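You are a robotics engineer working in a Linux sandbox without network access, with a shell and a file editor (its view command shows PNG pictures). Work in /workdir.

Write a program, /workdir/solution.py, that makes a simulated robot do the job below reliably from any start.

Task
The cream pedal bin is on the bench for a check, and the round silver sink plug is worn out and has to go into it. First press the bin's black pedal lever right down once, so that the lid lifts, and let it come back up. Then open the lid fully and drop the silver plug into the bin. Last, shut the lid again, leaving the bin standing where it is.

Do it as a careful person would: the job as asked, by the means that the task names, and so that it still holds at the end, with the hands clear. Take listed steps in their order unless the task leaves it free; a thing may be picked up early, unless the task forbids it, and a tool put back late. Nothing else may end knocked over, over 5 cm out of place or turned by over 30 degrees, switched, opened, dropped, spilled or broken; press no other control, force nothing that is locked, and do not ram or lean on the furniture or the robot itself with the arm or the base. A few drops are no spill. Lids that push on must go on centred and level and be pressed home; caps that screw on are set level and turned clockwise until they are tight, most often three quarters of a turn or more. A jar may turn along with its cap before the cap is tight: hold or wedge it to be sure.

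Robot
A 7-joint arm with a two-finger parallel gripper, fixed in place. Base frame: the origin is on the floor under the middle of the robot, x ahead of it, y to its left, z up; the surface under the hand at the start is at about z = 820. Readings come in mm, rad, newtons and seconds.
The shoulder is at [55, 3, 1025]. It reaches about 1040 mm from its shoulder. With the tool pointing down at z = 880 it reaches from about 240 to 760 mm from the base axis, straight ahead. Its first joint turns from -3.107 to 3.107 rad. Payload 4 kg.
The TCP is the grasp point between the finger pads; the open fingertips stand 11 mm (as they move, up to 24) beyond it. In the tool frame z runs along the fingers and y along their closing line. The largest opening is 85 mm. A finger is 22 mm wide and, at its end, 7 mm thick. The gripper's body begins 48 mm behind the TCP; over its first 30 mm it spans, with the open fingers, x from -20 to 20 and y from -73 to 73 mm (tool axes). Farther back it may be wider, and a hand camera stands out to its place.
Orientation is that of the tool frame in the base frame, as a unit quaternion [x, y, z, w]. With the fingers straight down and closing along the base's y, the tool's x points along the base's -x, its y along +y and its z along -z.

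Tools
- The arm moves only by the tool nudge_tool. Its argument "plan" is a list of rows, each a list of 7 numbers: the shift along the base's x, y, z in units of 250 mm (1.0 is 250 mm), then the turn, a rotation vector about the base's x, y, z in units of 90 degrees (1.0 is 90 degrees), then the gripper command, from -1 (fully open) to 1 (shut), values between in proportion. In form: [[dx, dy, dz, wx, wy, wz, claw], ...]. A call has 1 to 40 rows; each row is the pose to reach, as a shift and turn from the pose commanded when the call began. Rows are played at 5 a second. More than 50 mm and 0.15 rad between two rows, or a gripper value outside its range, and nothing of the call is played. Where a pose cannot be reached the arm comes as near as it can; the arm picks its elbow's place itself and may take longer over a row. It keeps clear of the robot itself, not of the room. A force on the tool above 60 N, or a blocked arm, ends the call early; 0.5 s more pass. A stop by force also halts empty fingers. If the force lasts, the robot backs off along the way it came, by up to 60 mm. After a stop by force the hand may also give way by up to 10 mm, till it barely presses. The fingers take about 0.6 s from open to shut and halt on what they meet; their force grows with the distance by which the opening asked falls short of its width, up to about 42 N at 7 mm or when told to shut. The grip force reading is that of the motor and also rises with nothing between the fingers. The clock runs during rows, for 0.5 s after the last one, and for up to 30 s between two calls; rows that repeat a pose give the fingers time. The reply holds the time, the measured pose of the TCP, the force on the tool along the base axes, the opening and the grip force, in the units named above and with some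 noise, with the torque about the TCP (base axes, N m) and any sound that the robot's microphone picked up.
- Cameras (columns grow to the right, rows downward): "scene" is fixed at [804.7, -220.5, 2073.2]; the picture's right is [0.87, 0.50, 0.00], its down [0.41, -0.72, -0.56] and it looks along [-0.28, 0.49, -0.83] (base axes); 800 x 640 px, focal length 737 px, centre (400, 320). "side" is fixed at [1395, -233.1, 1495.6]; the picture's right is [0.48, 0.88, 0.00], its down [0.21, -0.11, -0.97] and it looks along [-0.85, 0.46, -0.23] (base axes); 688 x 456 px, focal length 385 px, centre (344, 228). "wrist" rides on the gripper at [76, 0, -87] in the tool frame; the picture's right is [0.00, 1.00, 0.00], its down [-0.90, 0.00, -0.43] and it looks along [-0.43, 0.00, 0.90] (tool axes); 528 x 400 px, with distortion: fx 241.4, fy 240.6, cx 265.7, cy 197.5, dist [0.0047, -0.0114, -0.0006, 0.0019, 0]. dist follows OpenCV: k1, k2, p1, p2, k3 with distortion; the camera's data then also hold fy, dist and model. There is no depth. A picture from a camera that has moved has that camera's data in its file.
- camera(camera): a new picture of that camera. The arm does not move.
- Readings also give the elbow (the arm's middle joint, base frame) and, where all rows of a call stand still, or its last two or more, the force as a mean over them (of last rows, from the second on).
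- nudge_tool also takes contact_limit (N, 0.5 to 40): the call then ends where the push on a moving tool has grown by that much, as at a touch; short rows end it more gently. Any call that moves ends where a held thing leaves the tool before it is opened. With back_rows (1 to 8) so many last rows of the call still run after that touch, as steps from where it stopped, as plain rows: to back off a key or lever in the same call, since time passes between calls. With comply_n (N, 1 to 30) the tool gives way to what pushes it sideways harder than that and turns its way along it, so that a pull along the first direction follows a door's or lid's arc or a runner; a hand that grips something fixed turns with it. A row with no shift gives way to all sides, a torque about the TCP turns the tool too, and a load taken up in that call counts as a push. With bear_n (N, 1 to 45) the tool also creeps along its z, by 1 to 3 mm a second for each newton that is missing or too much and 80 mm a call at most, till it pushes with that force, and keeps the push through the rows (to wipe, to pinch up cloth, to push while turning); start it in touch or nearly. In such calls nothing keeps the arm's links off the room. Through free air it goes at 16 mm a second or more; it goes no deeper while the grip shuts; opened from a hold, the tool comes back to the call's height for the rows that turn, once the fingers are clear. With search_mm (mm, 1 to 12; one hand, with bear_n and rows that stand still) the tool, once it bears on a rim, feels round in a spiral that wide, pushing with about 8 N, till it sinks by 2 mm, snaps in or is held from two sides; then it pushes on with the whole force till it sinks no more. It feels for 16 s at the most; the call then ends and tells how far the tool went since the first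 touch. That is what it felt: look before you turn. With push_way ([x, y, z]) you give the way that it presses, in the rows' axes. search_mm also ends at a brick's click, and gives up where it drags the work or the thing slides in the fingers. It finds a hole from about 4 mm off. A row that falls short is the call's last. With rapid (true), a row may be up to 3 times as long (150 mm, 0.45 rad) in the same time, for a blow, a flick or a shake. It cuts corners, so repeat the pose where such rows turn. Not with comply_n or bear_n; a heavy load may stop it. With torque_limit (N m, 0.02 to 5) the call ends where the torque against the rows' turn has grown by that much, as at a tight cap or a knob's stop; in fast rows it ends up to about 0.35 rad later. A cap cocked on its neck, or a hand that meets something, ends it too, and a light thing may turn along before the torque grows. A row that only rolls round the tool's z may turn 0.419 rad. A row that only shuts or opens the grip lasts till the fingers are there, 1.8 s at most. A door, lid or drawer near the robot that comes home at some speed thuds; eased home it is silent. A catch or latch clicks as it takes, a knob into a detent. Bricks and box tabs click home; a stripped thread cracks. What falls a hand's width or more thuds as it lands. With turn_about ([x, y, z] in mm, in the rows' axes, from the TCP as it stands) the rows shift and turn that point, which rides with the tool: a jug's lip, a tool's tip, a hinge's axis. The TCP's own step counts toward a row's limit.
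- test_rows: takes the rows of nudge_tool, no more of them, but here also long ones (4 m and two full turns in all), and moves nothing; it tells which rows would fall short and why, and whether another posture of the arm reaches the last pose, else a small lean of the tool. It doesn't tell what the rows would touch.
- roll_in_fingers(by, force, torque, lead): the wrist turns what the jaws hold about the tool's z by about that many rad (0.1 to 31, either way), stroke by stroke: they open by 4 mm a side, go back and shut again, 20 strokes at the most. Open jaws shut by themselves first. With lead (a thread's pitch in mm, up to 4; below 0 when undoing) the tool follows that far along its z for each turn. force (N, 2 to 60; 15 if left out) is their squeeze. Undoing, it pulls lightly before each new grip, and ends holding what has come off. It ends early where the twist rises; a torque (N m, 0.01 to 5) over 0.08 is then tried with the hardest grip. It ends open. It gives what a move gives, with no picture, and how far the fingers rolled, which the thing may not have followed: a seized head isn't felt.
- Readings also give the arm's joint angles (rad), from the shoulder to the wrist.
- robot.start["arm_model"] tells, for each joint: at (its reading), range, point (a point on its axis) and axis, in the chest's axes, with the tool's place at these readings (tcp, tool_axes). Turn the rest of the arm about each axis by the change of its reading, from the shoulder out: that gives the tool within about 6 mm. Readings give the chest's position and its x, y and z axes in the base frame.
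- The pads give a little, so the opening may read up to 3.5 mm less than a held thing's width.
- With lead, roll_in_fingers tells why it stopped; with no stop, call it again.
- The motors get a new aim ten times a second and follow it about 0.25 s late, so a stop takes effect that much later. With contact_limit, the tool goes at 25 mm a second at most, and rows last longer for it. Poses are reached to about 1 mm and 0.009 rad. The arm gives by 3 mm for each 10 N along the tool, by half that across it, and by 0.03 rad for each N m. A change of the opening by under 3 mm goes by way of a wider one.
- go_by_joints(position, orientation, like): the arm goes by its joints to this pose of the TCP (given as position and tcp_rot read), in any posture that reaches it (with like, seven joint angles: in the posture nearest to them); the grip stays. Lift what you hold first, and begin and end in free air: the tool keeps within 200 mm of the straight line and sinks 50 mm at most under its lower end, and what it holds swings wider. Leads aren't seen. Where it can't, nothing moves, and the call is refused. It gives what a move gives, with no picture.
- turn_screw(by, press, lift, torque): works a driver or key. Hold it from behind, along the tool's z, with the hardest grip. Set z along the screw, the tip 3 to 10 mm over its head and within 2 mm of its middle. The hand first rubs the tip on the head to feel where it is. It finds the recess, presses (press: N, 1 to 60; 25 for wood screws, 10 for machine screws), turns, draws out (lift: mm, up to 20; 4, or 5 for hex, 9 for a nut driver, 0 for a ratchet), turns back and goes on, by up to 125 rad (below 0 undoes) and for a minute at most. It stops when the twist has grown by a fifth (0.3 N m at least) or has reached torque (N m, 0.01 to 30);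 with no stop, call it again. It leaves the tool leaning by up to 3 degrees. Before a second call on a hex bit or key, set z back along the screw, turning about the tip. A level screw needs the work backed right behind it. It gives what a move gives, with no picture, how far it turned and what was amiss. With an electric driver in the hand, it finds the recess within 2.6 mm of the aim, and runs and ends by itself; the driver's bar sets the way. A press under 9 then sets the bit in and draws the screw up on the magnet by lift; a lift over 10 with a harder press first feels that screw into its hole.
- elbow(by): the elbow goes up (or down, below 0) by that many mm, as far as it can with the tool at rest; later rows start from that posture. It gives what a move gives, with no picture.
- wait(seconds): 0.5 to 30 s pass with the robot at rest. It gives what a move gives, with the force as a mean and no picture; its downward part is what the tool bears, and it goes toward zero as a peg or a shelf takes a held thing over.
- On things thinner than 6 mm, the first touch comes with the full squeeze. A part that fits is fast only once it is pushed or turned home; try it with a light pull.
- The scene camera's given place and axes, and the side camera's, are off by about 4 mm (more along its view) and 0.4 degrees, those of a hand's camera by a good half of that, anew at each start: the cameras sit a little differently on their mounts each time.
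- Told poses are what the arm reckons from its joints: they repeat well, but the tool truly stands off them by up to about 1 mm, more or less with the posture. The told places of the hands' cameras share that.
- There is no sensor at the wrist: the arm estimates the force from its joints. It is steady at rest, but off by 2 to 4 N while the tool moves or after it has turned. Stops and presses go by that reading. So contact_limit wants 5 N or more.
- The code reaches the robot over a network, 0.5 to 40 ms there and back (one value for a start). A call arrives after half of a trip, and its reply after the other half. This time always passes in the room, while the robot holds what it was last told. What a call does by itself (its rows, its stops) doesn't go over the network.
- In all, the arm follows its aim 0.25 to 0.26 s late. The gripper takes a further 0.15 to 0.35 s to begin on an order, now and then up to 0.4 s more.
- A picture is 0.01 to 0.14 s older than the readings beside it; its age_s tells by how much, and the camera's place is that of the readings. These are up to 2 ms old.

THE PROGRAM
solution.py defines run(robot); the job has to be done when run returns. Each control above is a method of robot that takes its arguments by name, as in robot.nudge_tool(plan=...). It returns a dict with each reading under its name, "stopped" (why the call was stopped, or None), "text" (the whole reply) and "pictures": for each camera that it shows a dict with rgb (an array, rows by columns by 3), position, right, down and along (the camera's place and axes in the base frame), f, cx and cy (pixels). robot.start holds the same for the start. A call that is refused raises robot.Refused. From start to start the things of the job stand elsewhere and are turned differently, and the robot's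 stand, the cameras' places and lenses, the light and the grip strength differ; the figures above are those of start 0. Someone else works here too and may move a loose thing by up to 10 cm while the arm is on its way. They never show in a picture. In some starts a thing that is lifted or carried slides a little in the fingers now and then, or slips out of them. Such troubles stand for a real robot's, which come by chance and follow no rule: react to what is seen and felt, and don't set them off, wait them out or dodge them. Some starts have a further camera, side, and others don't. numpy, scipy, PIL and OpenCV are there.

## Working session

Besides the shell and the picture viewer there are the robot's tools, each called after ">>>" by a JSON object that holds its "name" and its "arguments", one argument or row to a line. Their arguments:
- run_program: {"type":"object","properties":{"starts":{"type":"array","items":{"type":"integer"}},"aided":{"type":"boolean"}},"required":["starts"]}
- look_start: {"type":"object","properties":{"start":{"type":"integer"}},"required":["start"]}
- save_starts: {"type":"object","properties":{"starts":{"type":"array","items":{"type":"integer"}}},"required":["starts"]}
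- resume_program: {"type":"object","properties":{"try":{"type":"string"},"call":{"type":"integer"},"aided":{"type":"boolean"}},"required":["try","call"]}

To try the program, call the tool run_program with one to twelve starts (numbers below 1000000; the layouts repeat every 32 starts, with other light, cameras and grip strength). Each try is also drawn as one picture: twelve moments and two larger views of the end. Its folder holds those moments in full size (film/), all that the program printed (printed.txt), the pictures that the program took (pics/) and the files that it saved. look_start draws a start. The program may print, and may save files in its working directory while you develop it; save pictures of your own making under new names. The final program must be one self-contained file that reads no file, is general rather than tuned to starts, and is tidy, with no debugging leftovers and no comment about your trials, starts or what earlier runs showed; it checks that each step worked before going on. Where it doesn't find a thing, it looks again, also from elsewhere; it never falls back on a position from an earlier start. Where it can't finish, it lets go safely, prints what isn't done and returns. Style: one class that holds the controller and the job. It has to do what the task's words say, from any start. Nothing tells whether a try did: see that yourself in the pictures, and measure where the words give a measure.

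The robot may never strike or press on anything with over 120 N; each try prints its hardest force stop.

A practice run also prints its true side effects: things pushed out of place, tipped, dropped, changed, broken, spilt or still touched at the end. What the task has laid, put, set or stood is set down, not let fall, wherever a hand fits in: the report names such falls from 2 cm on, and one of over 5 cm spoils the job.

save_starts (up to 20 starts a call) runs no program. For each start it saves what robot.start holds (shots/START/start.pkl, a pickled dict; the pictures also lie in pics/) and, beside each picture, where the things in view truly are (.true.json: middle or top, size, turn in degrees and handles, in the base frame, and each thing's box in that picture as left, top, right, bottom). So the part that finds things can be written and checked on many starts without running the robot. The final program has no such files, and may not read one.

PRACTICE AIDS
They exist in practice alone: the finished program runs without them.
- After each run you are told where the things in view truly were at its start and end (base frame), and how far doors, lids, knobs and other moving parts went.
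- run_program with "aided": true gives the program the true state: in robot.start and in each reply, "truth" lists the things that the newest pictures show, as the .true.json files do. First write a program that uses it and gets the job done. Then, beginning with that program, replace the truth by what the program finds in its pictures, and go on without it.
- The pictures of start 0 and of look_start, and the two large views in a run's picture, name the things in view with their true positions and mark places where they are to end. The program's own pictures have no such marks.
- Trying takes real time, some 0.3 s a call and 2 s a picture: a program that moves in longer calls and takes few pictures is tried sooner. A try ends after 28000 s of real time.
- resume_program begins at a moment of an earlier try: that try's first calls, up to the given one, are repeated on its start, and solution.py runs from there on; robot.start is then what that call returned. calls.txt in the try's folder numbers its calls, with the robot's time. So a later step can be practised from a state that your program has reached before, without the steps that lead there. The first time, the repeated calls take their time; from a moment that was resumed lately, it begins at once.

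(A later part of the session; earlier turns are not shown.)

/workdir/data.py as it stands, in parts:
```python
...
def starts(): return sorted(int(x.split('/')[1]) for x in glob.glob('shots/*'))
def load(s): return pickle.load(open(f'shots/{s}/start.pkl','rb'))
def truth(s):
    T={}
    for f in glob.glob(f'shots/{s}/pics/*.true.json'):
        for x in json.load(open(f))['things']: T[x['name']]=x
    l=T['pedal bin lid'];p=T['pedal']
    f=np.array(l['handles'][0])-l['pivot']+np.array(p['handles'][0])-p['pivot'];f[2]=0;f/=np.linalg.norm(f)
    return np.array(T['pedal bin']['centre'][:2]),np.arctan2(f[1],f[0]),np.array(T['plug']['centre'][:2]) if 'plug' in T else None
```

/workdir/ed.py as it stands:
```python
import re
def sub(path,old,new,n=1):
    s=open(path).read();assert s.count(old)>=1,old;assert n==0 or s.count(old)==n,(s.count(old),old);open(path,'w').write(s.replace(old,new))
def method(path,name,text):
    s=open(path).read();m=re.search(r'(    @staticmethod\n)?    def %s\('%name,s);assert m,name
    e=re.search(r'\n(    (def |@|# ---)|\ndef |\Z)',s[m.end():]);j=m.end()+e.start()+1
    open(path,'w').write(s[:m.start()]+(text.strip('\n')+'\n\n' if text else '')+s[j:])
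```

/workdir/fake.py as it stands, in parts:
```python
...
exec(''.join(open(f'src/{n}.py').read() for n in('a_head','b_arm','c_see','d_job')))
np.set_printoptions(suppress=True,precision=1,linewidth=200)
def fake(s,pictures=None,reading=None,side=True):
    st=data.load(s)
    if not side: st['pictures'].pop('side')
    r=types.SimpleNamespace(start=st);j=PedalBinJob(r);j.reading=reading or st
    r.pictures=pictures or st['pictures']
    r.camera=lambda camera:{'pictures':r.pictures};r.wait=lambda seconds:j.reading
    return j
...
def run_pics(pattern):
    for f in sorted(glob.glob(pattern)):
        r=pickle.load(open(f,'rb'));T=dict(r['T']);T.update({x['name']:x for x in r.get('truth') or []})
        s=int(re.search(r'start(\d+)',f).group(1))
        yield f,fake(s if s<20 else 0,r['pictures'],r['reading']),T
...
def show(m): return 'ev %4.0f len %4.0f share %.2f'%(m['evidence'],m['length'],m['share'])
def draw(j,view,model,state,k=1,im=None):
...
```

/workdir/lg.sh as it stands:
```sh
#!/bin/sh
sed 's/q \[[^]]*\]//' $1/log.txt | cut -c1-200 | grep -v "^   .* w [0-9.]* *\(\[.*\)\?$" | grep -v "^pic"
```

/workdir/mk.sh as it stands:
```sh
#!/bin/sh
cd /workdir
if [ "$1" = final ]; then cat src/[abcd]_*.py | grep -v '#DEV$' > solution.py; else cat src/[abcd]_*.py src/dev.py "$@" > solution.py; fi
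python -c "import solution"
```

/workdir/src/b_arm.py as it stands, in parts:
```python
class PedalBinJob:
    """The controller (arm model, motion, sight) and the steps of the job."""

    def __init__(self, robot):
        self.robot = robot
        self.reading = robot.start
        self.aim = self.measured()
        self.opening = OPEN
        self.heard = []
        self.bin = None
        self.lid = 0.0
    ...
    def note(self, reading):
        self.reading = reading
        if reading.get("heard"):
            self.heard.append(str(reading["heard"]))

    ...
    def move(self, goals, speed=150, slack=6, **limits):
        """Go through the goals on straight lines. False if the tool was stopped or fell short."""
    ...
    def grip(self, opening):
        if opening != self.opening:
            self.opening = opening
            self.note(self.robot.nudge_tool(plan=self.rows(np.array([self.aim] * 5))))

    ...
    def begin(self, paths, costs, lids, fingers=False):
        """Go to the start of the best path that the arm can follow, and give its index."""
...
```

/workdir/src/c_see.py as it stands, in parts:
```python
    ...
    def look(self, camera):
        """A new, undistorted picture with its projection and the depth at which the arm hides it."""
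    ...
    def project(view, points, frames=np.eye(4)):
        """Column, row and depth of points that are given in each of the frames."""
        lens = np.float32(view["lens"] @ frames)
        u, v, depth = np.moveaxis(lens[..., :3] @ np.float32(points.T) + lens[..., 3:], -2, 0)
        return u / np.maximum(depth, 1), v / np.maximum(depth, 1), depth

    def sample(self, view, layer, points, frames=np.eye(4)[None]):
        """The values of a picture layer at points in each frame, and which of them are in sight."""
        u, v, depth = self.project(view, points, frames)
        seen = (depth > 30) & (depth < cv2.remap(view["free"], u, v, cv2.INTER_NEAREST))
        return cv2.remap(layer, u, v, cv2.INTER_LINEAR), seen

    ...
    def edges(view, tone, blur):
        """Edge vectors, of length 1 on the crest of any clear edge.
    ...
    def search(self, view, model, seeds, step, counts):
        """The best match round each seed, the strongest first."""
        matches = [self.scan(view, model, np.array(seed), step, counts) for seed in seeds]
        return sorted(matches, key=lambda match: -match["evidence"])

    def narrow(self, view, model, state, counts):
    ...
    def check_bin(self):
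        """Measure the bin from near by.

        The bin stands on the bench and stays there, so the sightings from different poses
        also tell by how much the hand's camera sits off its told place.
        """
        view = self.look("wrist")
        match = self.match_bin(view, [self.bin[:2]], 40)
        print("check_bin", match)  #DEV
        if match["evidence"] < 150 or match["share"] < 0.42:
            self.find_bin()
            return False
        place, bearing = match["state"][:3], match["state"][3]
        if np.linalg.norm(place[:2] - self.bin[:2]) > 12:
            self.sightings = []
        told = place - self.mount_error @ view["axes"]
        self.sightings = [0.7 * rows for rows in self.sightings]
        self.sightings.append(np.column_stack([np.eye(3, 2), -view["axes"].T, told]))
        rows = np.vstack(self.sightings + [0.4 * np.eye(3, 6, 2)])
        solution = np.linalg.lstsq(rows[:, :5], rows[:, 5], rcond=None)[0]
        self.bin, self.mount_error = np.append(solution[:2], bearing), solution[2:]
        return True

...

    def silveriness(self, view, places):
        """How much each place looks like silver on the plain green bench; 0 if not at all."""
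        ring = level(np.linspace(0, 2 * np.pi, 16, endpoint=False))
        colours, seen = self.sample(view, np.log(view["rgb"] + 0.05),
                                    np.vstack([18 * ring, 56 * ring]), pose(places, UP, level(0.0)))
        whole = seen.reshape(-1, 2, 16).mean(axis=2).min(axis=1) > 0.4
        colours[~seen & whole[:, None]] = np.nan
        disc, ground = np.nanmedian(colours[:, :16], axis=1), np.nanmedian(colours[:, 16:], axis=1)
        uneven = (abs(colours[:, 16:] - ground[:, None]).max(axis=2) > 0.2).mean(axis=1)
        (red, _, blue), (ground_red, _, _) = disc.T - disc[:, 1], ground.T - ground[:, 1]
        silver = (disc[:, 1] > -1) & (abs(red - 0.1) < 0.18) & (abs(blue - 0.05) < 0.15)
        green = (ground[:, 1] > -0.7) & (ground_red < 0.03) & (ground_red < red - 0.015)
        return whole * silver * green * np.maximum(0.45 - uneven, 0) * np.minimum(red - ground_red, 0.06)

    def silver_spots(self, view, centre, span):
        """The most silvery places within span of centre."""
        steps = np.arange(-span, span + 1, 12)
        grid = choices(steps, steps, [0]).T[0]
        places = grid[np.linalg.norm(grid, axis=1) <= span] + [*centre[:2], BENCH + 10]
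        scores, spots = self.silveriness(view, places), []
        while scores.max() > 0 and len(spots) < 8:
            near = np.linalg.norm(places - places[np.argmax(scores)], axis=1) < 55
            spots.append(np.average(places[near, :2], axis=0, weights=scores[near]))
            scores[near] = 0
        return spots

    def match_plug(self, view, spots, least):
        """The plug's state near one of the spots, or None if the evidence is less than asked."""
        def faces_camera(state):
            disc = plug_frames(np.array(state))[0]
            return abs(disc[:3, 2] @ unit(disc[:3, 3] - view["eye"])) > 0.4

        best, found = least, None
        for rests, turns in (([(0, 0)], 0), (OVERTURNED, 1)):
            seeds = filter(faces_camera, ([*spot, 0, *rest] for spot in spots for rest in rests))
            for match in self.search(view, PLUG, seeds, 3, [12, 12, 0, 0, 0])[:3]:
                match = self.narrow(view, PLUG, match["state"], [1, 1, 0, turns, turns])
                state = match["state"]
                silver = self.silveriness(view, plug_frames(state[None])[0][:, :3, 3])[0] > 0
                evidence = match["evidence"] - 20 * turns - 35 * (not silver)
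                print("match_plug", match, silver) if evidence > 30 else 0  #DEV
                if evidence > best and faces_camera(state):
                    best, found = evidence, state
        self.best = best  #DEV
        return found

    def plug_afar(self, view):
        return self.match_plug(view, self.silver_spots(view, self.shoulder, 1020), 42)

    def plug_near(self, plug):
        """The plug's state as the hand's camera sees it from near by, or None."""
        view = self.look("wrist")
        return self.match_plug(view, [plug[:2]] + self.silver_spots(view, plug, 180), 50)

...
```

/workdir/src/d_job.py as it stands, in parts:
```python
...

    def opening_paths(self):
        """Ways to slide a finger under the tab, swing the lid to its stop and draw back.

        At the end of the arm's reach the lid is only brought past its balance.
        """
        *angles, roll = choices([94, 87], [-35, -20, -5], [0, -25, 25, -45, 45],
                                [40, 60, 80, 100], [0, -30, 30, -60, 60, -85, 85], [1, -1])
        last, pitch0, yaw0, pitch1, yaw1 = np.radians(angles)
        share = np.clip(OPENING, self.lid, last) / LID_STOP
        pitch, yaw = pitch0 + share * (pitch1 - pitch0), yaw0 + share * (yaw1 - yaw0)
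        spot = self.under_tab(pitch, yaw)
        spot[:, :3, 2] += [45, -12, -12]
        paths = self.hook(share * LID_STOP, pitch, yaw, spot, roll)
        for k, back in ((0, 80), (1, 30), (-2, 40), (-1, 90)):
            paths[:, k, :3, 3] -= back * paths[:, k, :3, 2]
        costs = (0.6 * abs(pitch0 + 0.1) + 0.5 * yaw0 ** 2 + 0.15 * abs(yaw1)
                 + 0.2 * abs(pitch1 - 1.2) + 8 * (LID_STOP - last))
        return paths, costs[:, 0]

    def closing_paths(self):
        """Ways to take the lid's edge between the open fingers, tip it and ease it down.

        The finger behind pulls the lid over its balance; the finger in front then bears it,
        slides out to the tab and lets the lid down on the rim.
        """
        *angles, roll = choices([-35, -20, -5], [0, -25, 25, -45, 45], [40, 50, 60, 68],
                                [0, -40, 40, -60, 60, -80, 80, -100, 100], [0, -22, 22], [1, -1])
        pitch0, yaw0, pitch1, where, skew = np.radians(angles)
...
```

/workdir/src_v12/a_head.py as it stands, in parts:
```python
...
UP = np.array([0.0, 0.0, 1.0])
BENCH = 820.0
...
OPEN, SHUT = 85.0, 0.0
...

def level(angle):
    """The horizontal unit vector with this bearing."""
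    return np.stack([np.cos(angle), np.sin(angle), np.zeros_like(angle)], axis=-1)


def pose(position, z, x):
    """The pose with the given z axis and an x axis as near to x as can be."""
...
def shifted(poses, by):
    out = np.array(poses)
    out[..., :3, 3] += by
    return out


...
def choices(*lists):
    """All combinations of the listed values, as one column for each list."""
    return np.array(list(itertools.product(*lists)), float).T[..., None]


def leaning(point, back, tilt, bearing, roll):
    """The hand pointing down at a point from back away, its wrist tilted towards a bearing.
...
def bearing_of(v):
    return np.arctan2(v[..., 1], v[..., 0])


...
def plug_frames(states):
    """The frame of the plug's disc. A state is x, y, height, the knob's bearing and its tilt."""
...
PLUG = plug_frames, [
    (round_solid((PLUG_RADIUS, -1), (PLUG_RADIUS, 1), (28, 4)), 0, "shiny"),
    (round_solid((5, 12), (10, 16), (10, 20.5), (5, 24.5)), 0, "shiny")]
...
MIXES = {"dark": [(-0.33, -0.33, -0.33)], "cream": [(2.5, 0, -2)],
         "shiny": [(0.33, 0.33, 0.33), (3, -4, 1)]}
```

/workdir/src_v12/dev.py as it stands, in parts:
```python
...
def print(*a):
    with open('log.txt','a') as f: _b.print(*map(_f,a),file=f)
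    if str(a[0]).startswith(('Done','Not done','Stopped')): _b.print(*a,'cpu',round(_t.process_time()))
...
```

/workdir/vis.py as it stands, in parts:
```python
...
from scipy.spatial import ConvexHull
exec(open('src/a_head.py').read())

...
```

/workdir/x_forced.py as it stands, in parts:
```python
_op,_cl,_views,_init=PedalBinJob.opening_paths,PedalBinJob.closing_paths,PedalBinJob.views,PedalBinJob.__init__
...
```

View /workdir/v/a.png

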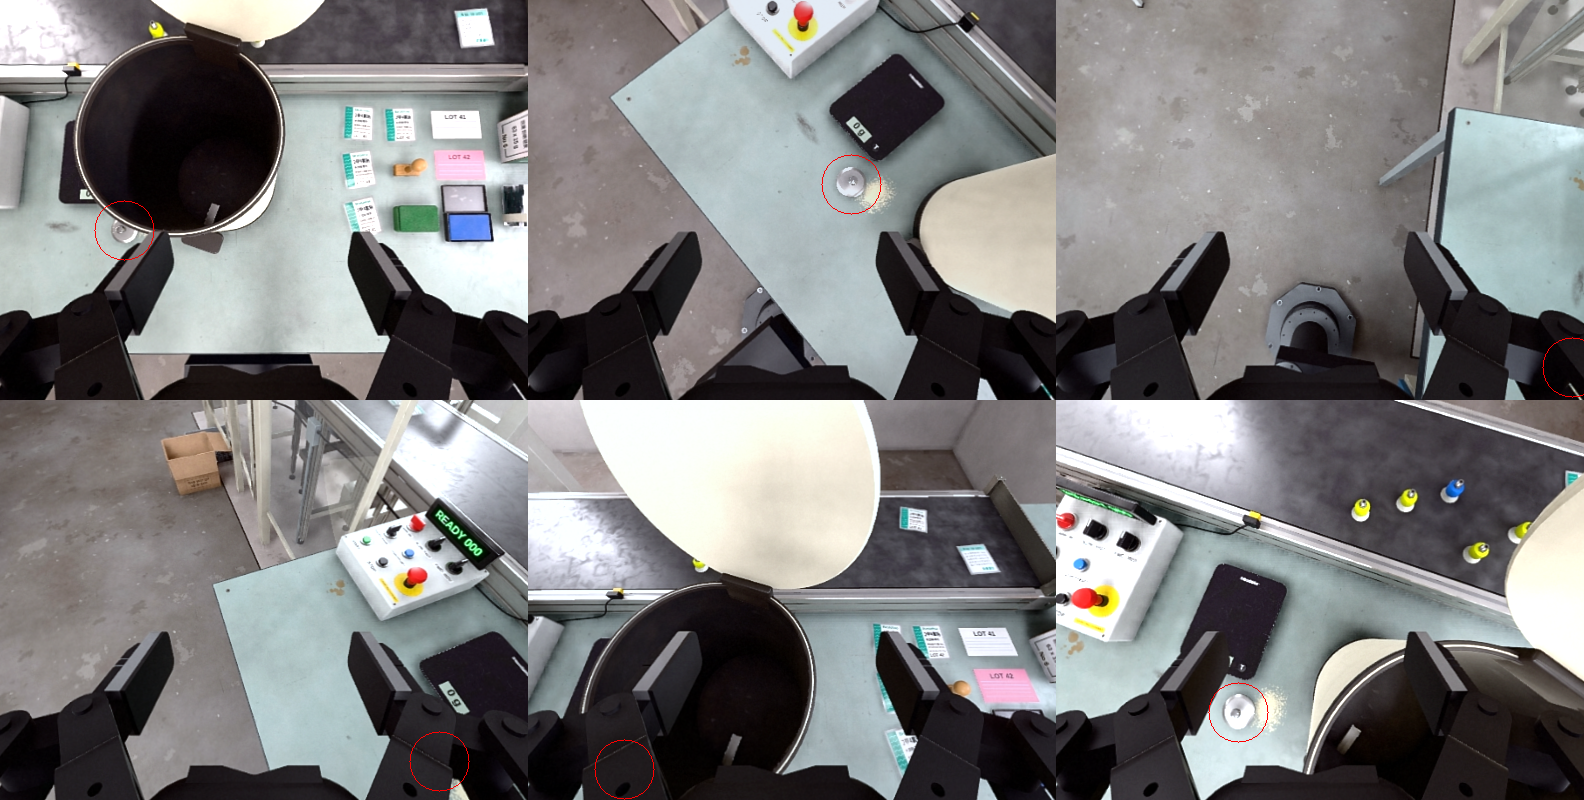

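```bash
cd /workdir && cat > t10.py <<'E'
from fake import *
ims=[]
for pat in ('runs/013_start34/p16*','runs/013_start34/p36*','runs/013_start34/p2[13]*scene*'):
  for f,j,T in run_pics(pat):
    cam=f.split('_')[-2];v=j.look(cam);p=np.array(T['plug']['centre']);p[2]=BENCH+10
    print(f,np.round(j.silver_spots(v,j.shoulder,1020)).tolist())
    m=j.search(v,PLUG,[[*p[:2],0,0,0]],3,[12,12,0,0,0])[0];print(show(m),m['state'])
    m=j.narrow(v,PLUG,m['state'],[1,1,0,0,0]);print(show(m),m['state'])
    u,w,d=[int(x[0]) for x in j.project(v,p[None])];k=6
    cr=lambda im:im[(w-30)*k:(w+30)*k,(u-30)*k:(u+30)*k]
    e=j.edges(v,'shiny',1);hsv=np.uint8(np.dstack([(np.arctan2(e[...,1],e[...,0])%(2*np.pi))*90/np.pi,0*e[...,0]+255,np.clip(np.linalg.norm(e,axis=2),0,1)*255]))
    ims.append(np.vstack([cr(draw(j,v,PLUG,m['state'],k)),cr(cv2.resize(cv2.cvtColor(hsv,cv2.COLOR_HSV2BGR),None,fx=k,fy=k))]))
cv2.imwrite('v/a.png',np.hstack(ims))
E
python t10.py
```

```text
runs/013_start34/p16_wrist_views.pkl [[541.0, 308.0], [215.0, 439.0], [668.0, 810.0], [917.0, 495.0], [514.0, 888.0], [517.0, 371.0], [744.0, 744.0], [895.0, 560.0]]
ev   75 len  274 share 0.47 [529. 358.   0.   0.   0.]
ev   81 len  273 share 0.50 [530.5 358.5   0.    0.    0. ]
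runs/013_start34/p36_wrist_views.pkl [[544.0, 311.0], [633.0, 817.0], [523.0, 372.0], [642.0, 516.0], [814.0, -68.0], [642.0, 637.0], [526.0, 749.0], [516.0, 600.0]]
ev   28 len  214 share 0.33 [526. 355.   0.   0.   0.]
ev   35 len  206 share 0.37 [527. 356.   0.   0.   0.]
runs/013_start34/p21_scene_views.pkl [[144.0, -622.0], [675.0, -245.0], [223.0, -534.0], [541.0, 302.0], [630.0, -822.0], [669.0, -349.0], [672.0, 768.0], [87.0, -648.0]]
ev   72 len  268 share 0.47 [532. 355.   0.   0.   0.]
ev   76 len  268 share 0.48 [532.5 356.    0.    0.    0. ]
runs/013_start34/p23_scene_views.pkl [[142.0, -624.0], [552.0, -250.0], [69.0, -744.0], [87.0, -659.0], [125.0, -511.0], [675.0, -344.0], [672.0, 768.0], [676.0, -244.0]]
ev   69 len  268 share 0.46 [532. 355.   0.   0.   0.]
ev   72 len  268 share 0.47 [532. 356.   0.   0.   0.]
```

View /workdir/v/a.png

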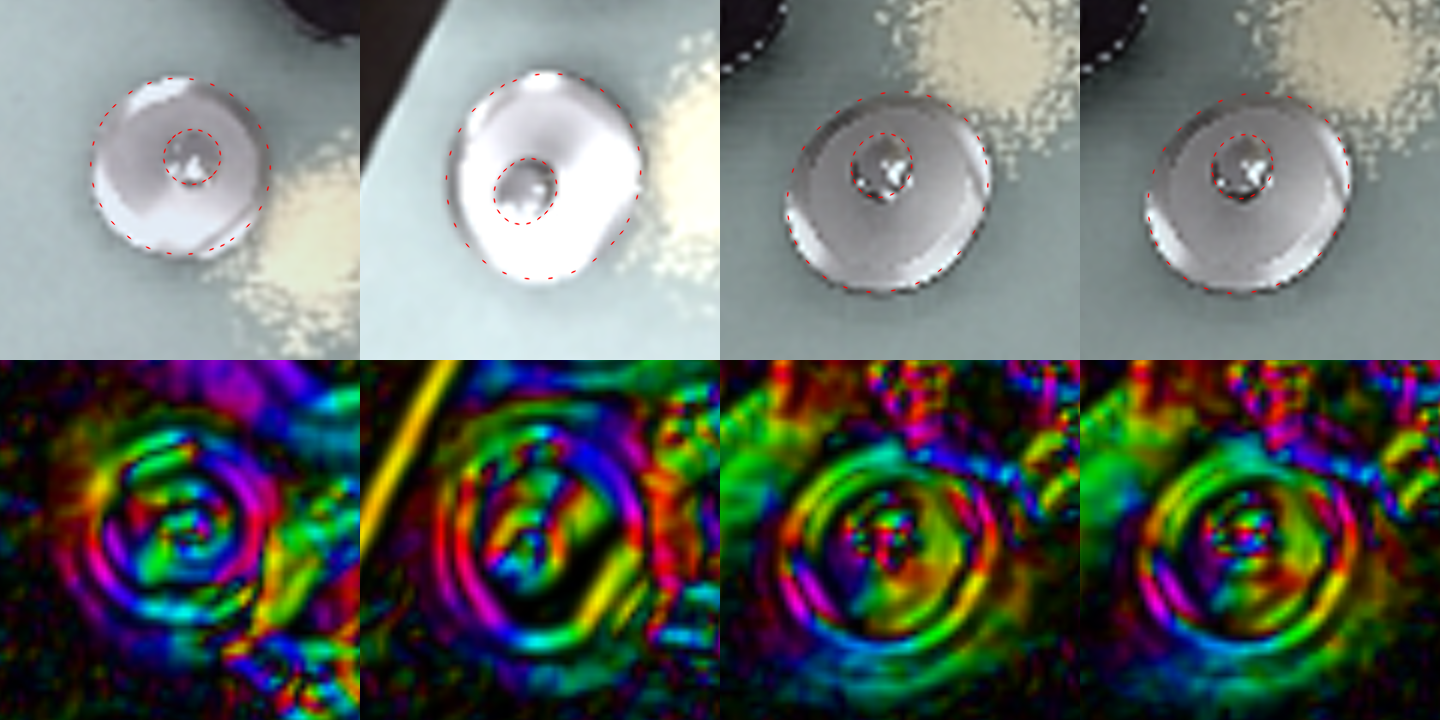

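>>> {"name": "save_starts", "arguments": {
  "starts": [64,65,66,67,68,69,70,71,72,73,74,75,76,77,78,79,80,81,82,83]
}}

```text
shots/64: start.pkl, pics/000_scene.true.json, pics/000_wrist.true.json, pics/000_side.true.json
shots/65: start.pkl, pics/000_scene.true.json, pics/000_wrist.true.json, pics/000_side.true.json
shots/66: start.pkl, pics/000_scene.true.json, pics/000_wrist.true.json, pics/000_side.true.json
shots/67: start.pkl, pics/000_scene.true.json, pics/000_wrist.true.json, pics/000_side.true.json
shots/68: start.pkl, pics/000_scene.true.json, pics/000_wrist.true.json, pics/000_side.true.json
shots/69: start.pkl, pics/000_scene.true.json, pics/000_wrist.true.json, pics/000_side.true.json
shots/70: start.pkl, pics/000_scene.true.json, pics/000_wrist.true.json, pics/000_side.true.json
shots/71: start.pkl, pics/000_scene.true.json, pics/000_wrist.true.json, pics/000_side.true.json
shots/72: start.pkl, pics/000_scene.true.json, pics/000_wrist.true.json, pics/000_side.true.json
shots/73: start.pkl, pics/000_scene.true.json, pics/000_wrist.true.json, pics/000_side.true.json
shots/74: start.pkl, pics/000_scene.true.json, pics/000_wrist.true.json, pics/000_side.true.json
shots/75: start.pkl, pics/000_scene.true.json, pics/000_wrist.true.json, pics/000_side.true.json
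shots/76: start.pkl, pics/000_scene.true.json, pics/000_wrist.true.json, pics/000_side.true.json
shots/77: start.pkl, pics/000_scene.true.json, pics/000_wrist.true.json, pics/000_side.true.json
shots/78: start.pkl, pics/000_scene.true.json, pics/000_wrist.true.json, pics/000_side.true.json
shots/79: start.pkl, pics/000_scene.true.json, pics/000_wrist.true.json, pics/000_side.true.json
shots/80: start.pkl, pics/000_scene.true.json, pics/000_wrist.true.json, pics/000_side.true.json
shots/81: start.pkl, pics/000_scene.true.json, pics/000_wrist.true.json, pics/000_side.true.json
shots/82: start.pkl, pics/000_scene.true.json, pics/000_wrist.true.json, pics/000_side.true.json
shots/83: start.pkl, pics/000_scene.true.json, pics/000_wrist.true.json, pics/000_side.true.json
```

>>> {"name": "save_starts", "arguments": {
  "starts": [96,97,98,99,100,101,102,103,104,105,106,107,108,109,110,111,112,113,114,115]
}}

```text
shots/96: start.pkl, pics/000_scene.true.json, pics/000_wrist.true.json, pics/000_side.true.json
shots/97: start.pkl, pics/000_scene.true.json, pics/000_wrist.true.json, pics/000_side.true.json
shots/98: start.pkl, pics/000_scene.true.json, pics/000_wrist.true.json, pics/000_side.true.json
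shots/99: start.pkl, pics/000_scene.true.json, pics/000_wrist.true.json, pics/000_side.true.json
shots/100: start.pkl, pics/000_scene.true.json, pics/000_wrist.true.json, pics/000_side.true.json
shots/101: start.pkl, pics/000_scene.true.json, pics/000_wrist.true.json, pics/000_side.true.json
shots/102: start.pkl, pics/000_scene.true.json, pics/000_wrist.true.json, pics/000_side.true.json
shots/103: start.pkl, pics/000_scene.true.json, pics/000_wrist.true.json, pics/000_side.true.json
shots/104: start.pkl, pics/000_scene.true.json, pics/000_wrist.true.json, pics/000_side.true.json
shots/105: start.pkl, pics/000_scene.true.json, pics/000_wrist.true.json, pics/000_side.true.json
shots/106: start.pkl, pics/000_scene.true.json, pics/000_wrist.true.json, pics/000_side.true.json
shots/107: start.pkl, pics/000_scene.true.json, pics/000_wrist.true.json, pics/000_side.true.json
shots/108: start.pkl, pics/000_scene.true.json, pics/000_wrist.true.json, pics/000_side.true.json
shots/109: start.pkl, pics/000_scene.true.json, pics/000_wrist.true.json, pics/000_side.true.json
shots/110: start.pkl, pics/000_scene.true.json, pics/000_wrist.true.json, pics/000_side.true.json
shots/111: start.pkl, pics/000_scene.true.json, pics/000_wrist.true.json, pics/000_side.true.json
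shots/112: start.pkl, pics/000_scene.true.json, pics/000_wrist.true.json, pics/000_side.true.json
shots/113: start.pkl, pics/000_scene.true.json, pics/000_wrist.true.json, pics/000_side.true.json
shots/114: start.pkl, pics/000_scene.true.json, pics/000_wrist.true.json, pics/000_side.true.json
shots/115: start.pkl, pics/000_scene.true.json, pics/000_wrist.true.json, pics/000_side.true.json
```

```bash
cd /workdir && cat > t11.py <<'E'
from fake import *
from multiprocessing import Pool
import builtins
print=lambda *a:None
ring=level(np.linspace(0,2*np.pi,16,endpoint=False))
def cases():
    for s in data.starts():
        for cam in('scene','side','wrist'): yield s,cam
    for f in sorted(glob.glob('runs/01[23]*/p*_views.pkl')):
        if 'wrist' in f and ('34' in f.split('/')[1] or 'p0' in f) or ('start34' in f and int(f.split('/p')[1][:2])%3==0): yield f,f.split('_')[-2]
def get(c):
    s,cam=c
    if isinstance(s,int): j=fake(s);p=data.truth(s%32)[2]
    else:
        f,j,T=next(run_pics(s));p=np.array(T['plug']['centre'][:2]) if 'plug' in T else data.truth(int(re.search(r'start(\d+)',f).group(1))%32)[2]
    return j,j.look(cam),p
def one(c):
    j,v,p=get(c)
    st=np.arange(-1008,1009,72);g=choices(st,st,[0]).T[0];P=g[np.linalg.norm(g,axis=1)<1030]+[*j.shoulder[:2],BENCH+10]
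    u,w,d=j.project(v,P);P=P[(d>30)&(u>-20)&(w>-20)&(u<v['rgb'].shape[1]+20)&(w<v['rgb'].shape[0]+20)]
    M=j.search(v,PLUG,[[*q[:2],0,0,0] for q in P],3,[12,12,0,0,0])[:10]+j.search(v,PLUG,[[*p,0,0,0]],3,[7,7,0,0,0]);out=[]
    L=np.log(v['rgb']+.05)
    for m0 in M:
        m=j.narrow(v,PLUG,m0['state'],[1,1,0,0,0]);q=np.r_[m['state'][:2],BENCH+4]
        col,seen=j.sample(v,L,np.vstack([20*ring,46*ring,56*ring])+q)
        out.append(dict(ev0=m0['evidence'],ev=m['evidence'],len=m['length'],xy=q[:2],d=np.linalg.norm(q[:2]-p),col=col[0],seen=seen[0]))
    old=j.plug_afar(v)
    return c,out,None if old is None else np.linalg.norm(old[:2]-p)
if __name__=='__main__':
    C=list(cases());t=time.time()
    with Pool(2) as P: R=P.map(one,C)
    pickle.dump(R,open('/tmp/plugs.pkl','wb'));builtins.print(len(C),time.time()-t)
E
OMP_NUM_THREADS=1 OPENBLAS_NUM_THREADS=1 timeout 570 python t11.py 2>&1 | tail -5
```

```text
match_plug {'state': array([825. , 249.6,   0. ,   0.1,   3.2]), 'evidence': np.float64(54.88059006622934), 'length': np.float64(191.95521168204874), 'share': np.float64(0.48338488289361115)} True
match_plug {'state': array([827.3,  47.1,   0. ,   0.3,   3. ]), 'evidence': np.float64(62.20562423102569), 'length': np.float64(191.5647070315661), 'share': np.float64(0.5219989020151105)} True
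match_plug {'state': array([807.1, 239.4,   0. ,   0. ,   0. ]), 'evidence': np.float64(68.38978725887108), 'length': np.float64(230.1804666137815), 'share': np.float64(0.49496344677247933)} True
match_plug {'state': array([787.1, 228.4,   0. ,  -0.1,   3.2]), 'evidence': np.float64(60.65356301155381), 'length': np.float64(178.92715755287486), 'share': np.float64(0.5359890959972978)} True
207 133.24296593666077
```

```bash
cd /workdir && sed -i 's/^np.set_printoptions(suppress=True,precision=1,linewidth=200)/&\nimport builtins\ndef print(*a):\n    if not(a and str(a[0]) in("match_plug","find_bin","check_bin","see_lid","route","inside")): builtins.print(*a)/' fake.py && cat > t12.py <<'E'
import pickle,numpy as np
np.set_printoptions(suppress=True,precision=2,linewidth=200)
R=pickle.load(open('/tmp/plugs.pkl','rb'))
def feat(m):
    c=m['col'];disc=np.median(c[:16],0);d=disc-c[16:];r,b=d[:,0]-d[:,1],d[:,2]-d[:,1]
    return disc,d[:,1],r,b
vis=[(c,o[-1],old) for c,o,old in R if o[-1]['len']>150 and o[-1]['ev']>30]
print(len(vis),'old found',sum(old is not None and old<35 for _,_,old in vis),'old false',[(c,round(old)) for c,_,old in R if old is not None and old>35])
print('missed',[(c,round(m['ev'])) for c,m,old in vis if old is None])
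F=np.array([[m['ev'],f[0][1],f[0][0]-f[0][1],f[0][2]-f[0][1],*np.median(f[1:],1)] for _,m,_ in vis for f in [feat(m)]])
print('ev, disc g, r, b | diff g r b');print(np.percentile(F,[0,2,5,25,50,75,95,98,100],axis=0))
for cam in('scene','side','wrist'):
    print(cam,np.percentile([m['ev'] for c,m,_ in vis if c[1]==cam],[0,10,50,90]),'false',np.percentile([max([m['ev'] for m in o if m['d']>60]+[0]) for c,o,_ in R if c[1]==cam],[10,50,90,100]))
E
python t12.py
```

```text
143 old found 117 old false [((115, 'side'), 194)]
missed [((0, 'side'), 42), ((5, 'scene'), 66), ((9, 'scene'), 35), ((9, 'side'), 33), ((14, 'side'), 33), ((64, 'side'), 36), ((65, 'side'), 36), ((66, 'scene'), 91), ((69, 'scene'), 59), ((73, 'side'), 37), ((78, 'side'), 44), ((79, 'wrist'), 57), ((98, 'side'), 55), ((101, 'scene'), 51), ((101, 'side'), 92), ((103, 'scene'), 38), ((111, 'wrist'), 39), (('runs/013_start34/p12_scene_views.pkl', 'scene'), 72), (('runs/013_start34/p14_wrist_views.pkl', 'wrist'), 40), (('runs/013_start34/p15_scene_views.pkl', 'scene'), 70), (('runs/013_start34/p21_scene_views.pkl', 'scene'), 76), (('runs/013_start34/p27_scene_views.pkl', 'scene'), 70), (('runs/013_start34/p33_scene_views.pkl', 'scene'), 76), (('runs/013_start34/p36_wrist_views.pkl', 'wrist'), 35), (('runs/013_start34/p39_scene_views.pkl', 'scene'), 74)]
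ev, disc g, r, b | diff g r b
[[ 32.54  -0.28  -0.05  -0.06  -0.46   0.02  -0.06]
 [ 35.46  -0.18  -0.03  -0.04  -0.38   0.03  -0.03]
 [ 37.82  -0.11  -0.03  -0.03  -0.33   0.04  -0.02]
 [ 56.5    0.12  -0.01   0.01  -0.14   0.06   0.01]
 [ 70.92   0.27  -0.     0.02  -0.01   0.08   0.02]
 [ 82.24   0.45   0.01   0.03   0.13   0.09   0.03]
 [100.29   0.6    0.06   0.04   0.27   0.1    0.04]
 [111.     0.64   0.07   0.05   0.32   0.11   0.04]
 [115.31   0.83   0.07   0.06   0.4    0.11   0.06]]
scene [35.48 57.05 74.38 94.76] false [15.95 23.59 62.78 78.46]
side [32.54 37.16 56.09 76.31] false [21.55 34.19 48.37 84.33]
wrist [35.34 50.52 81.37 99.9 ] false [16.93 23.27 34.56 78.35]
```

```bash
cd /workdir && cat >> t12.py <<'E'
def share(m):
    c=m['col'];s=m['seen']
    if s[:16].sum()<6: return 0
    disc=np.median(c[:16][s[:16]],0);d=disc-c[16:32];r,b=d[:,0]-d[:,1],d[:,2]-d[:,1]
    ok=(abs(r-0.09)<0.07)&(abs(b-0.02)<0.06)&(abs(d[:,1])<0.7)&s[16:32]
    return ok.mean()*(disc[1]>-0.7)*(abs(disc[0]-disc[1]-.05)<0.17)*(abs(disc[2]-disc[1]-.03)<0.15)
print('true',sorted([(round(share(m),2),round(m['ev']),c[0] if isinstance(c[0],int) else c[0][14:20],c[1]) for c,m,_ in vis],key=lambda x:x[:2])[:25])
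print('false',sorted([(round(m['ev']),round(share(m),2),c[0] if isinstance(c[0],int) else c[0][14:20],c[1],m['xy'].round().tolist()) for c,o,_ in R for m in o if m['d']>60 and share(m)>0.3],key=lambda x:-x[0])[:25])
E
python t12.py | tail -2 | sed 's/np.float64//g'
```

```text
true [((0.0), 67, 81, 'scene'), ((0.44), 35, '34/p36', 'wrist'), ((0.44), 40, '34/p14', 'wrist'), ((0.5), 33, 9, 'side'), ((0.56), 35, 9, 'scene'), ((0.62), 51, 101, 'scene'), ((0.62), 75, 17, 'scene'), ((0.69), 38, 103, 'scene'), ((0.69), 56, 5, 'side'), ((0.69), 59, 69, 'scene'), ((0.69), 66, 5, 'scene'), ((0.69), 68, 69, 'side'), ((0.69), 92, 101, 'side'), ((0.75), 60, 115, 'scene'), ((0.75), 60, '51/p02', 'wrist'), ((0.75), 63, 19, 'wrist'), ((0.75), 68, 115, 'wrist'), ((0.81), 33, 14, 'side'), ((0.81), 44, 78, 'side'), ((0.81), 49, 83, 'wrist'), ((0.81), 50, 6, 'side'), ((0.81), 52, 12, 'side'), ((0.81), 55, 78, 'scene'), ((0.81), 55, 98, 'side'), ((0.81), 56, 66, 'side')]
false [(34, (0.31), 7, 'side', [-160.0, 902.0]), (34, (0.31), 7, 'side', [-160.0, 902.0]), (31, (0.5), 80, 'side', [914.0, -474.0]), (31, (0.5), 80, 'side', [914.0, -474.0]), (29, (0.56), 77, 'side', [974.0, 249.0]), (29, (0.56), 77, 'side', [974.0, 249.0]), (27, (0.62), 70, 'side', [819.0, -575.0]), (27, (0.62), 70, 'side', [819.0, -575.0]), (25, (0.38), 105, 'wrist', [724.0, 587.0]), (25, (0.69), '34/p36', 'wrist', [678.0, 744.0]), (24, (0.56), 101, 'side', [854.0, -441.0]), (23, (0.62), 10, 'side', [800.0, -495.0]), (23, (0.31), 114, 'side', [-635.0, -616.0]), (23, (0.31), 114, 'side', [-635.0, -616.0]), (23, (0.31), '34/p32', 'wrist', [615.0, -669.0]), (22, (0.62), 102, 'wrist', [725.0, 483.0]), (22, (0.31), 103, 'wrist', [924.0, 261.0]), (21, (0.44), 70, 'wrist', [726.0, 469.0]), (20, (0.56), 13, 'side', [978.0, 249.0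]), (20, (0.56), 13, 'side', [978.0, 249.0]), (20, (0.38), 17, 'wrist', [622.0, 482.0]), (20, (0.5), 98, 'side', [792.0, -457.0]), (20, (0.44), 113, 'side', [-450.0, -734.0]), (19, (0.31), 7, 'wrist', [928.0, 262.0]), (19, (0.5), 72, 'wrist', [732.0, -474.0])]
```

```bash
cd /workdir && cat > t13.py <<'E'
from t11 import *
import builtins
R=pickle.load(open('/tmp/plugs.pkl','rb'));ims=[]
np.set_printoptions(precision=2)
for c,o,_ in R:
    if c in((81,'scene'),(9,'scene'),(103,'scene'),(115,'side')):
        m=o[-1];j,v,p=get(c);u,w,d=[int(x[0]) for x in j.project(v,np.r_[p,830][None])]
        builtins.print(c,m['seen'].reshape(3,16).mean(1),np.median(m['col'].reshape(3,16,3),1).tolist(),m['ev'],j.plug_afar(v),j.best)
        im=np.pad(np.uint8(np.clip(v['rgb'][...,::-1]*125,0,255)),((60,60),(60,60),(0,0)));ims.append(cv2.resize(im[w:w+120,u:u+120],None,fx=3,fy=3))
cv2.imwrite('v/a.png',np.hstack(ims))
E
python t13.py
```

```text
(9, 'scene') [1. 1. 1.] [[0.5194895267486572, 0.5454514622688293, 0.5662506818771362], [0.2934947609901428, 0.356950044631958, 0.37047797441482544], [0.29132094979286194, 0.3569808900356293, 0.37014657258987427]] 35.48070025518227 None 42
(81, 'scene') [1. 1. 1.] [[0.5266110897064209, 0.5168238878250122, 0.4551146924495697], [0.3022688627243042, 0.3581741452217102, 0.35390645265579224], [0.34703704714775085, 0.40059199929237366, 0.3974039554595947]] 66.92706915812545 [289.57 107.77   0.     0.     0.  ] 67.41612540896594
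(103, 'scene') [1. 1. 1.] [[-0.032935913652181625, -0.03348439559340477, -0.011486186645925045], [-0.0006693434552289546, 0.09381498396396637, 0.09355425834655762], [0.01814649999141693, 0.114517942070961, 0.11855660378932953]] 37.78607228716837 None 42
(115, 'side') [1. 1. 1.] [[0.25827208161354065, 0.2865106463432312, 0.323292076587677], [0.19011254608631134, 0.28094789385795593, 0.29232966899871826], [0.21497169137001038, 0.30882060527801514, 0.31934720277786255]] 38.12408213479006 [827.3   47.12   0.     0.34   2.99] 42.20562423102569
```

View /workdir/v/a.png

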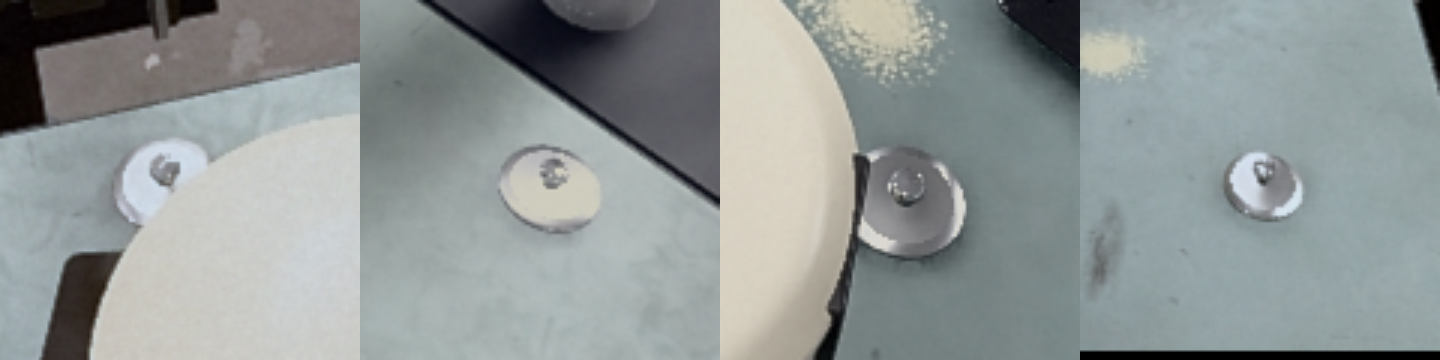

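```bash
cd /workdir && python - <<'E'
from ed import *
C='src/c_see.py';D='src/d_job.py'
method(C,'silveriness','''
    def silveriness(self, view, places):
        """For each light grey place, the share of the ground round it that is the bench's green."""
        ring = level(np.linspace(0, 2 * np.pi, 16, endpoint=False))
        colours, seen = self.sample(view, np.log(view["rgb"] + 0.05),
                                    np.vstack([20 * ring, 48 * ring]), pose(places, UP, level(0.0)))
        shows = seen[:, :16].mean(axis=1) > 0.4
        colours[..., ::2] -= colours[..., 1:2]
        colours[~seen & shows[:, None]] = np.nan
        disc = np.nanmedian(colours[:, :16], axis=1)
        return shows * within(disc, SILVER) * within(colours[:, 16:] - disc[:, None], GREENER).mean(1)
''')
method(C,'silver_spots','''
    def silver_spots(self, view, centre, span):
        """The most silvery places within span of centre."""
        steps = np.arange(-span, span + 1, 12)
        grid = choices(steps, steps, [0]).T[0]
        places = grid[np.linalg.norm(grid, axis=1) <= span] + [*centre[:2], BENCH + 8]
        scores, spots = self.silveriness(view, places), []
        while scores.max() > 0.35 and len(spots) < 30:
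            spots.append(places[np.argmax(scores), :2])
            scores[abs(places[:, :2] - spots[-1]).max(axis=1) < 40] = 0
        return spots
''')
sub(C,'[0][:, :3, 3])[0] > 0\n','[0][:, :3, 3])[0] > 0.35\n')
sub(C,'self.shoulder, 1020), 42)','self.shoulder, 1020), 36)')
sub(C,'match["evidence"] < 150','match["evidence"] < 90')
sub('src/a_head.py','''

class PedalBinJob''' if 'class PedalBinJob' in open('src/a_head.py').read() else '''         "shiny": [(0.33, 0.33, 0.33), (3, -4, 1)]}
''','''         "shiny": [(0.33, 0.33, 0.33), (3, -4, 1)]}
# Bounds on the logarithms of red / green, green and blue / green: the plug's own,
# and by how much those of the bench differ from them.
SILVER = (-0.12, -0.7, -0.12), (0.22, 2.0, 0.18)
GREENER = (-0.17, -0.8, -0.09), (-0.02, 0.8, 0.08)
''')
sub('src/a_head.py','''def level(angle)''','''def within(values, bounds):
    return ((values > bounds[0]) & (values < bounds[1])).all(axis=-1)


def level(angle)''')
import re
old=open('src_v12/d_job.py').read()
method(D,'opening_paths',old[old.index('    def opening_paths'):old.index('    def closing_paths')])
E
sh mk.sh; cat > t14.py <<'E'
from t11 import *
import builtins,fake as F
def one(c):
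    j,v,p=get(c);t=time.process_time();L=[];F.print=lambda *a:L.append(a);r=j.plug_afar(v)
    return c,None if r is None else np.linalg.norm(r[:2]-p),j.best,time.process_time()-t,None if r is None else r,[(a[1]['evidence'],a[2],a[1]['state'][4]!=0,np.linalg.norm(a[1]['state'][:2]-p)) for a in L]
if __name__=='__main__':
    O=pickle.load(open('/tmp/plugs.pkl','rb'))
    with Pool(2) as P: R=P.map(one,[o[0] for o in O])
    P=builtins.print
    P('found',sum(r[1] is not None and r[1]<35 for r in R),'overturned',sum(r[1] is not None and r[1]<35 and r[4][4]!=0 for r in R),'time',np.percentile([r[3] for r in R],[50,100]))
    P('false',[(r[0],round(r[1]),round(r[2]),r[4]) for r in R if r[1] is not None and r[1]>=35])
    P('missed',[(r[0],round(o[1][-1]['ev'])) for r,o in zip(R,O) if r[1] is None and o[1][-1]['ev']>30 and o[1][-1]['len']>150])
    for s in(0,1):
        for t in(0,1): P('silver',s,'overturned',t,sorted([round(x[0]) for r in R for x in r[5] if x[1]==s and x[2]==t and x[3]>50])[::-1][:15])
E
OMP_NUM_THREADS=1 OPENBLAS_NUM_THREADS=1 timeout 570 python t14.py
```

```text
found 137 overturned 2 time [1.1 1.9]
false [((1, 'side'), 144, 46, array([ 753.5, -732.1,    0. ,    0.1,    3.3])), (('runs/013_start34/p36_wrist_views.pkl', 'wrist'), 400, 40, array([639. , 736.1,   0. ,   0. ,   0. ]))]
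missed [((9, 'scene'), 35), ((9, 'side'), 33), ((14, 'side'), 33), ((64, 'side'), 36), ((65, 'side'), 36)]
silver 0 overturned 0 [84, 78, 78, 77, 77, 77, 76, 76, 75, 67, 67]
silver 0 overturned 1 [89, 89, 88]
silver 1 overturned 0 [38, 33, 31, 31]
silver 1 overturned 1 [66, 63, 53]
```

```bash
cd /workdir && python - <<'E'
from ed import *
C='src/c_see.py'
sub(C,'''                evidence = match["evidence"] - 20 * turns - 35 * (not silver)
''','''                evidence = match["evidence"] - 20 * turns
''')
sub(C,'if evidence > best and faces_camera(state):','if evidence > best and silver and faces_camera(state):')
E
cat > t15.py <<'E'
from fake import *
o=[]
for f in sorted(glob.glob('runs/01[012]*/p*plug_near.pkl')):
    n=int(f.split('/p')[1].split('_')[0])
    if '010_' in f and n>30: continue
    L=open(f.rsplit('/',1)[0]+'/log.txt').read().split('pic %d wrist plug_near\n'%n)[1].split('\n')[0]
    if not L.startswith('match_plug'): continue
    p=np.array(eval(L[L.index('['):L.index(']')+1]))
    _,j,T=next(run_pics(f));r=j.plug_near(p);v=j.look('wrist')
    o.append((f[5:16],n,None if r is None else (round(np.linalg.norm(r[:2]-p[:2])),round(j.best),int(100*j.silveriness(v,plug_frames(r[None])[0][:,:3,3])[0]))))
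print(o)
E
python t15.py
cat > x_drop.py <<'E'
_carry=PedalBinJob.carry_plug
def carry(self):
    self.drops=getattr(self,'drops',0)+1
    if self.drops>1: return _carry(self)
    turn=np.radians(choices([0,-30,30,-60,60,-90,90]))[0];p=np.r_[self.aim[:2,3],BENCH+110]
    P=leaning(p,0,np.radians(93),bearing_of(self.shoulder-p)+turn,0)
    print('DROP',self.begin(P,0*turn[:,0],self.lid));self.grip(OPEN);self.note(self.robot.wait(seconds=2))
    self.move(shifted(self.aim,80*UP))
PedalBinJob.carry_plug=carry
PedalBinJob.press_pedal=lambda self:None
PedalBinJob.shut_lid=lambda self:None
E
sh mk.sh x_drop.py
```

```text
Traceback (most recent call last):
  File "/workdir/t15.py", line 8, in <module>
    p=np.array(eval(L[L.index('['):L.index(']')+1]))
                      ~~~~~~~^^^^^
ValueError: substring not found
```

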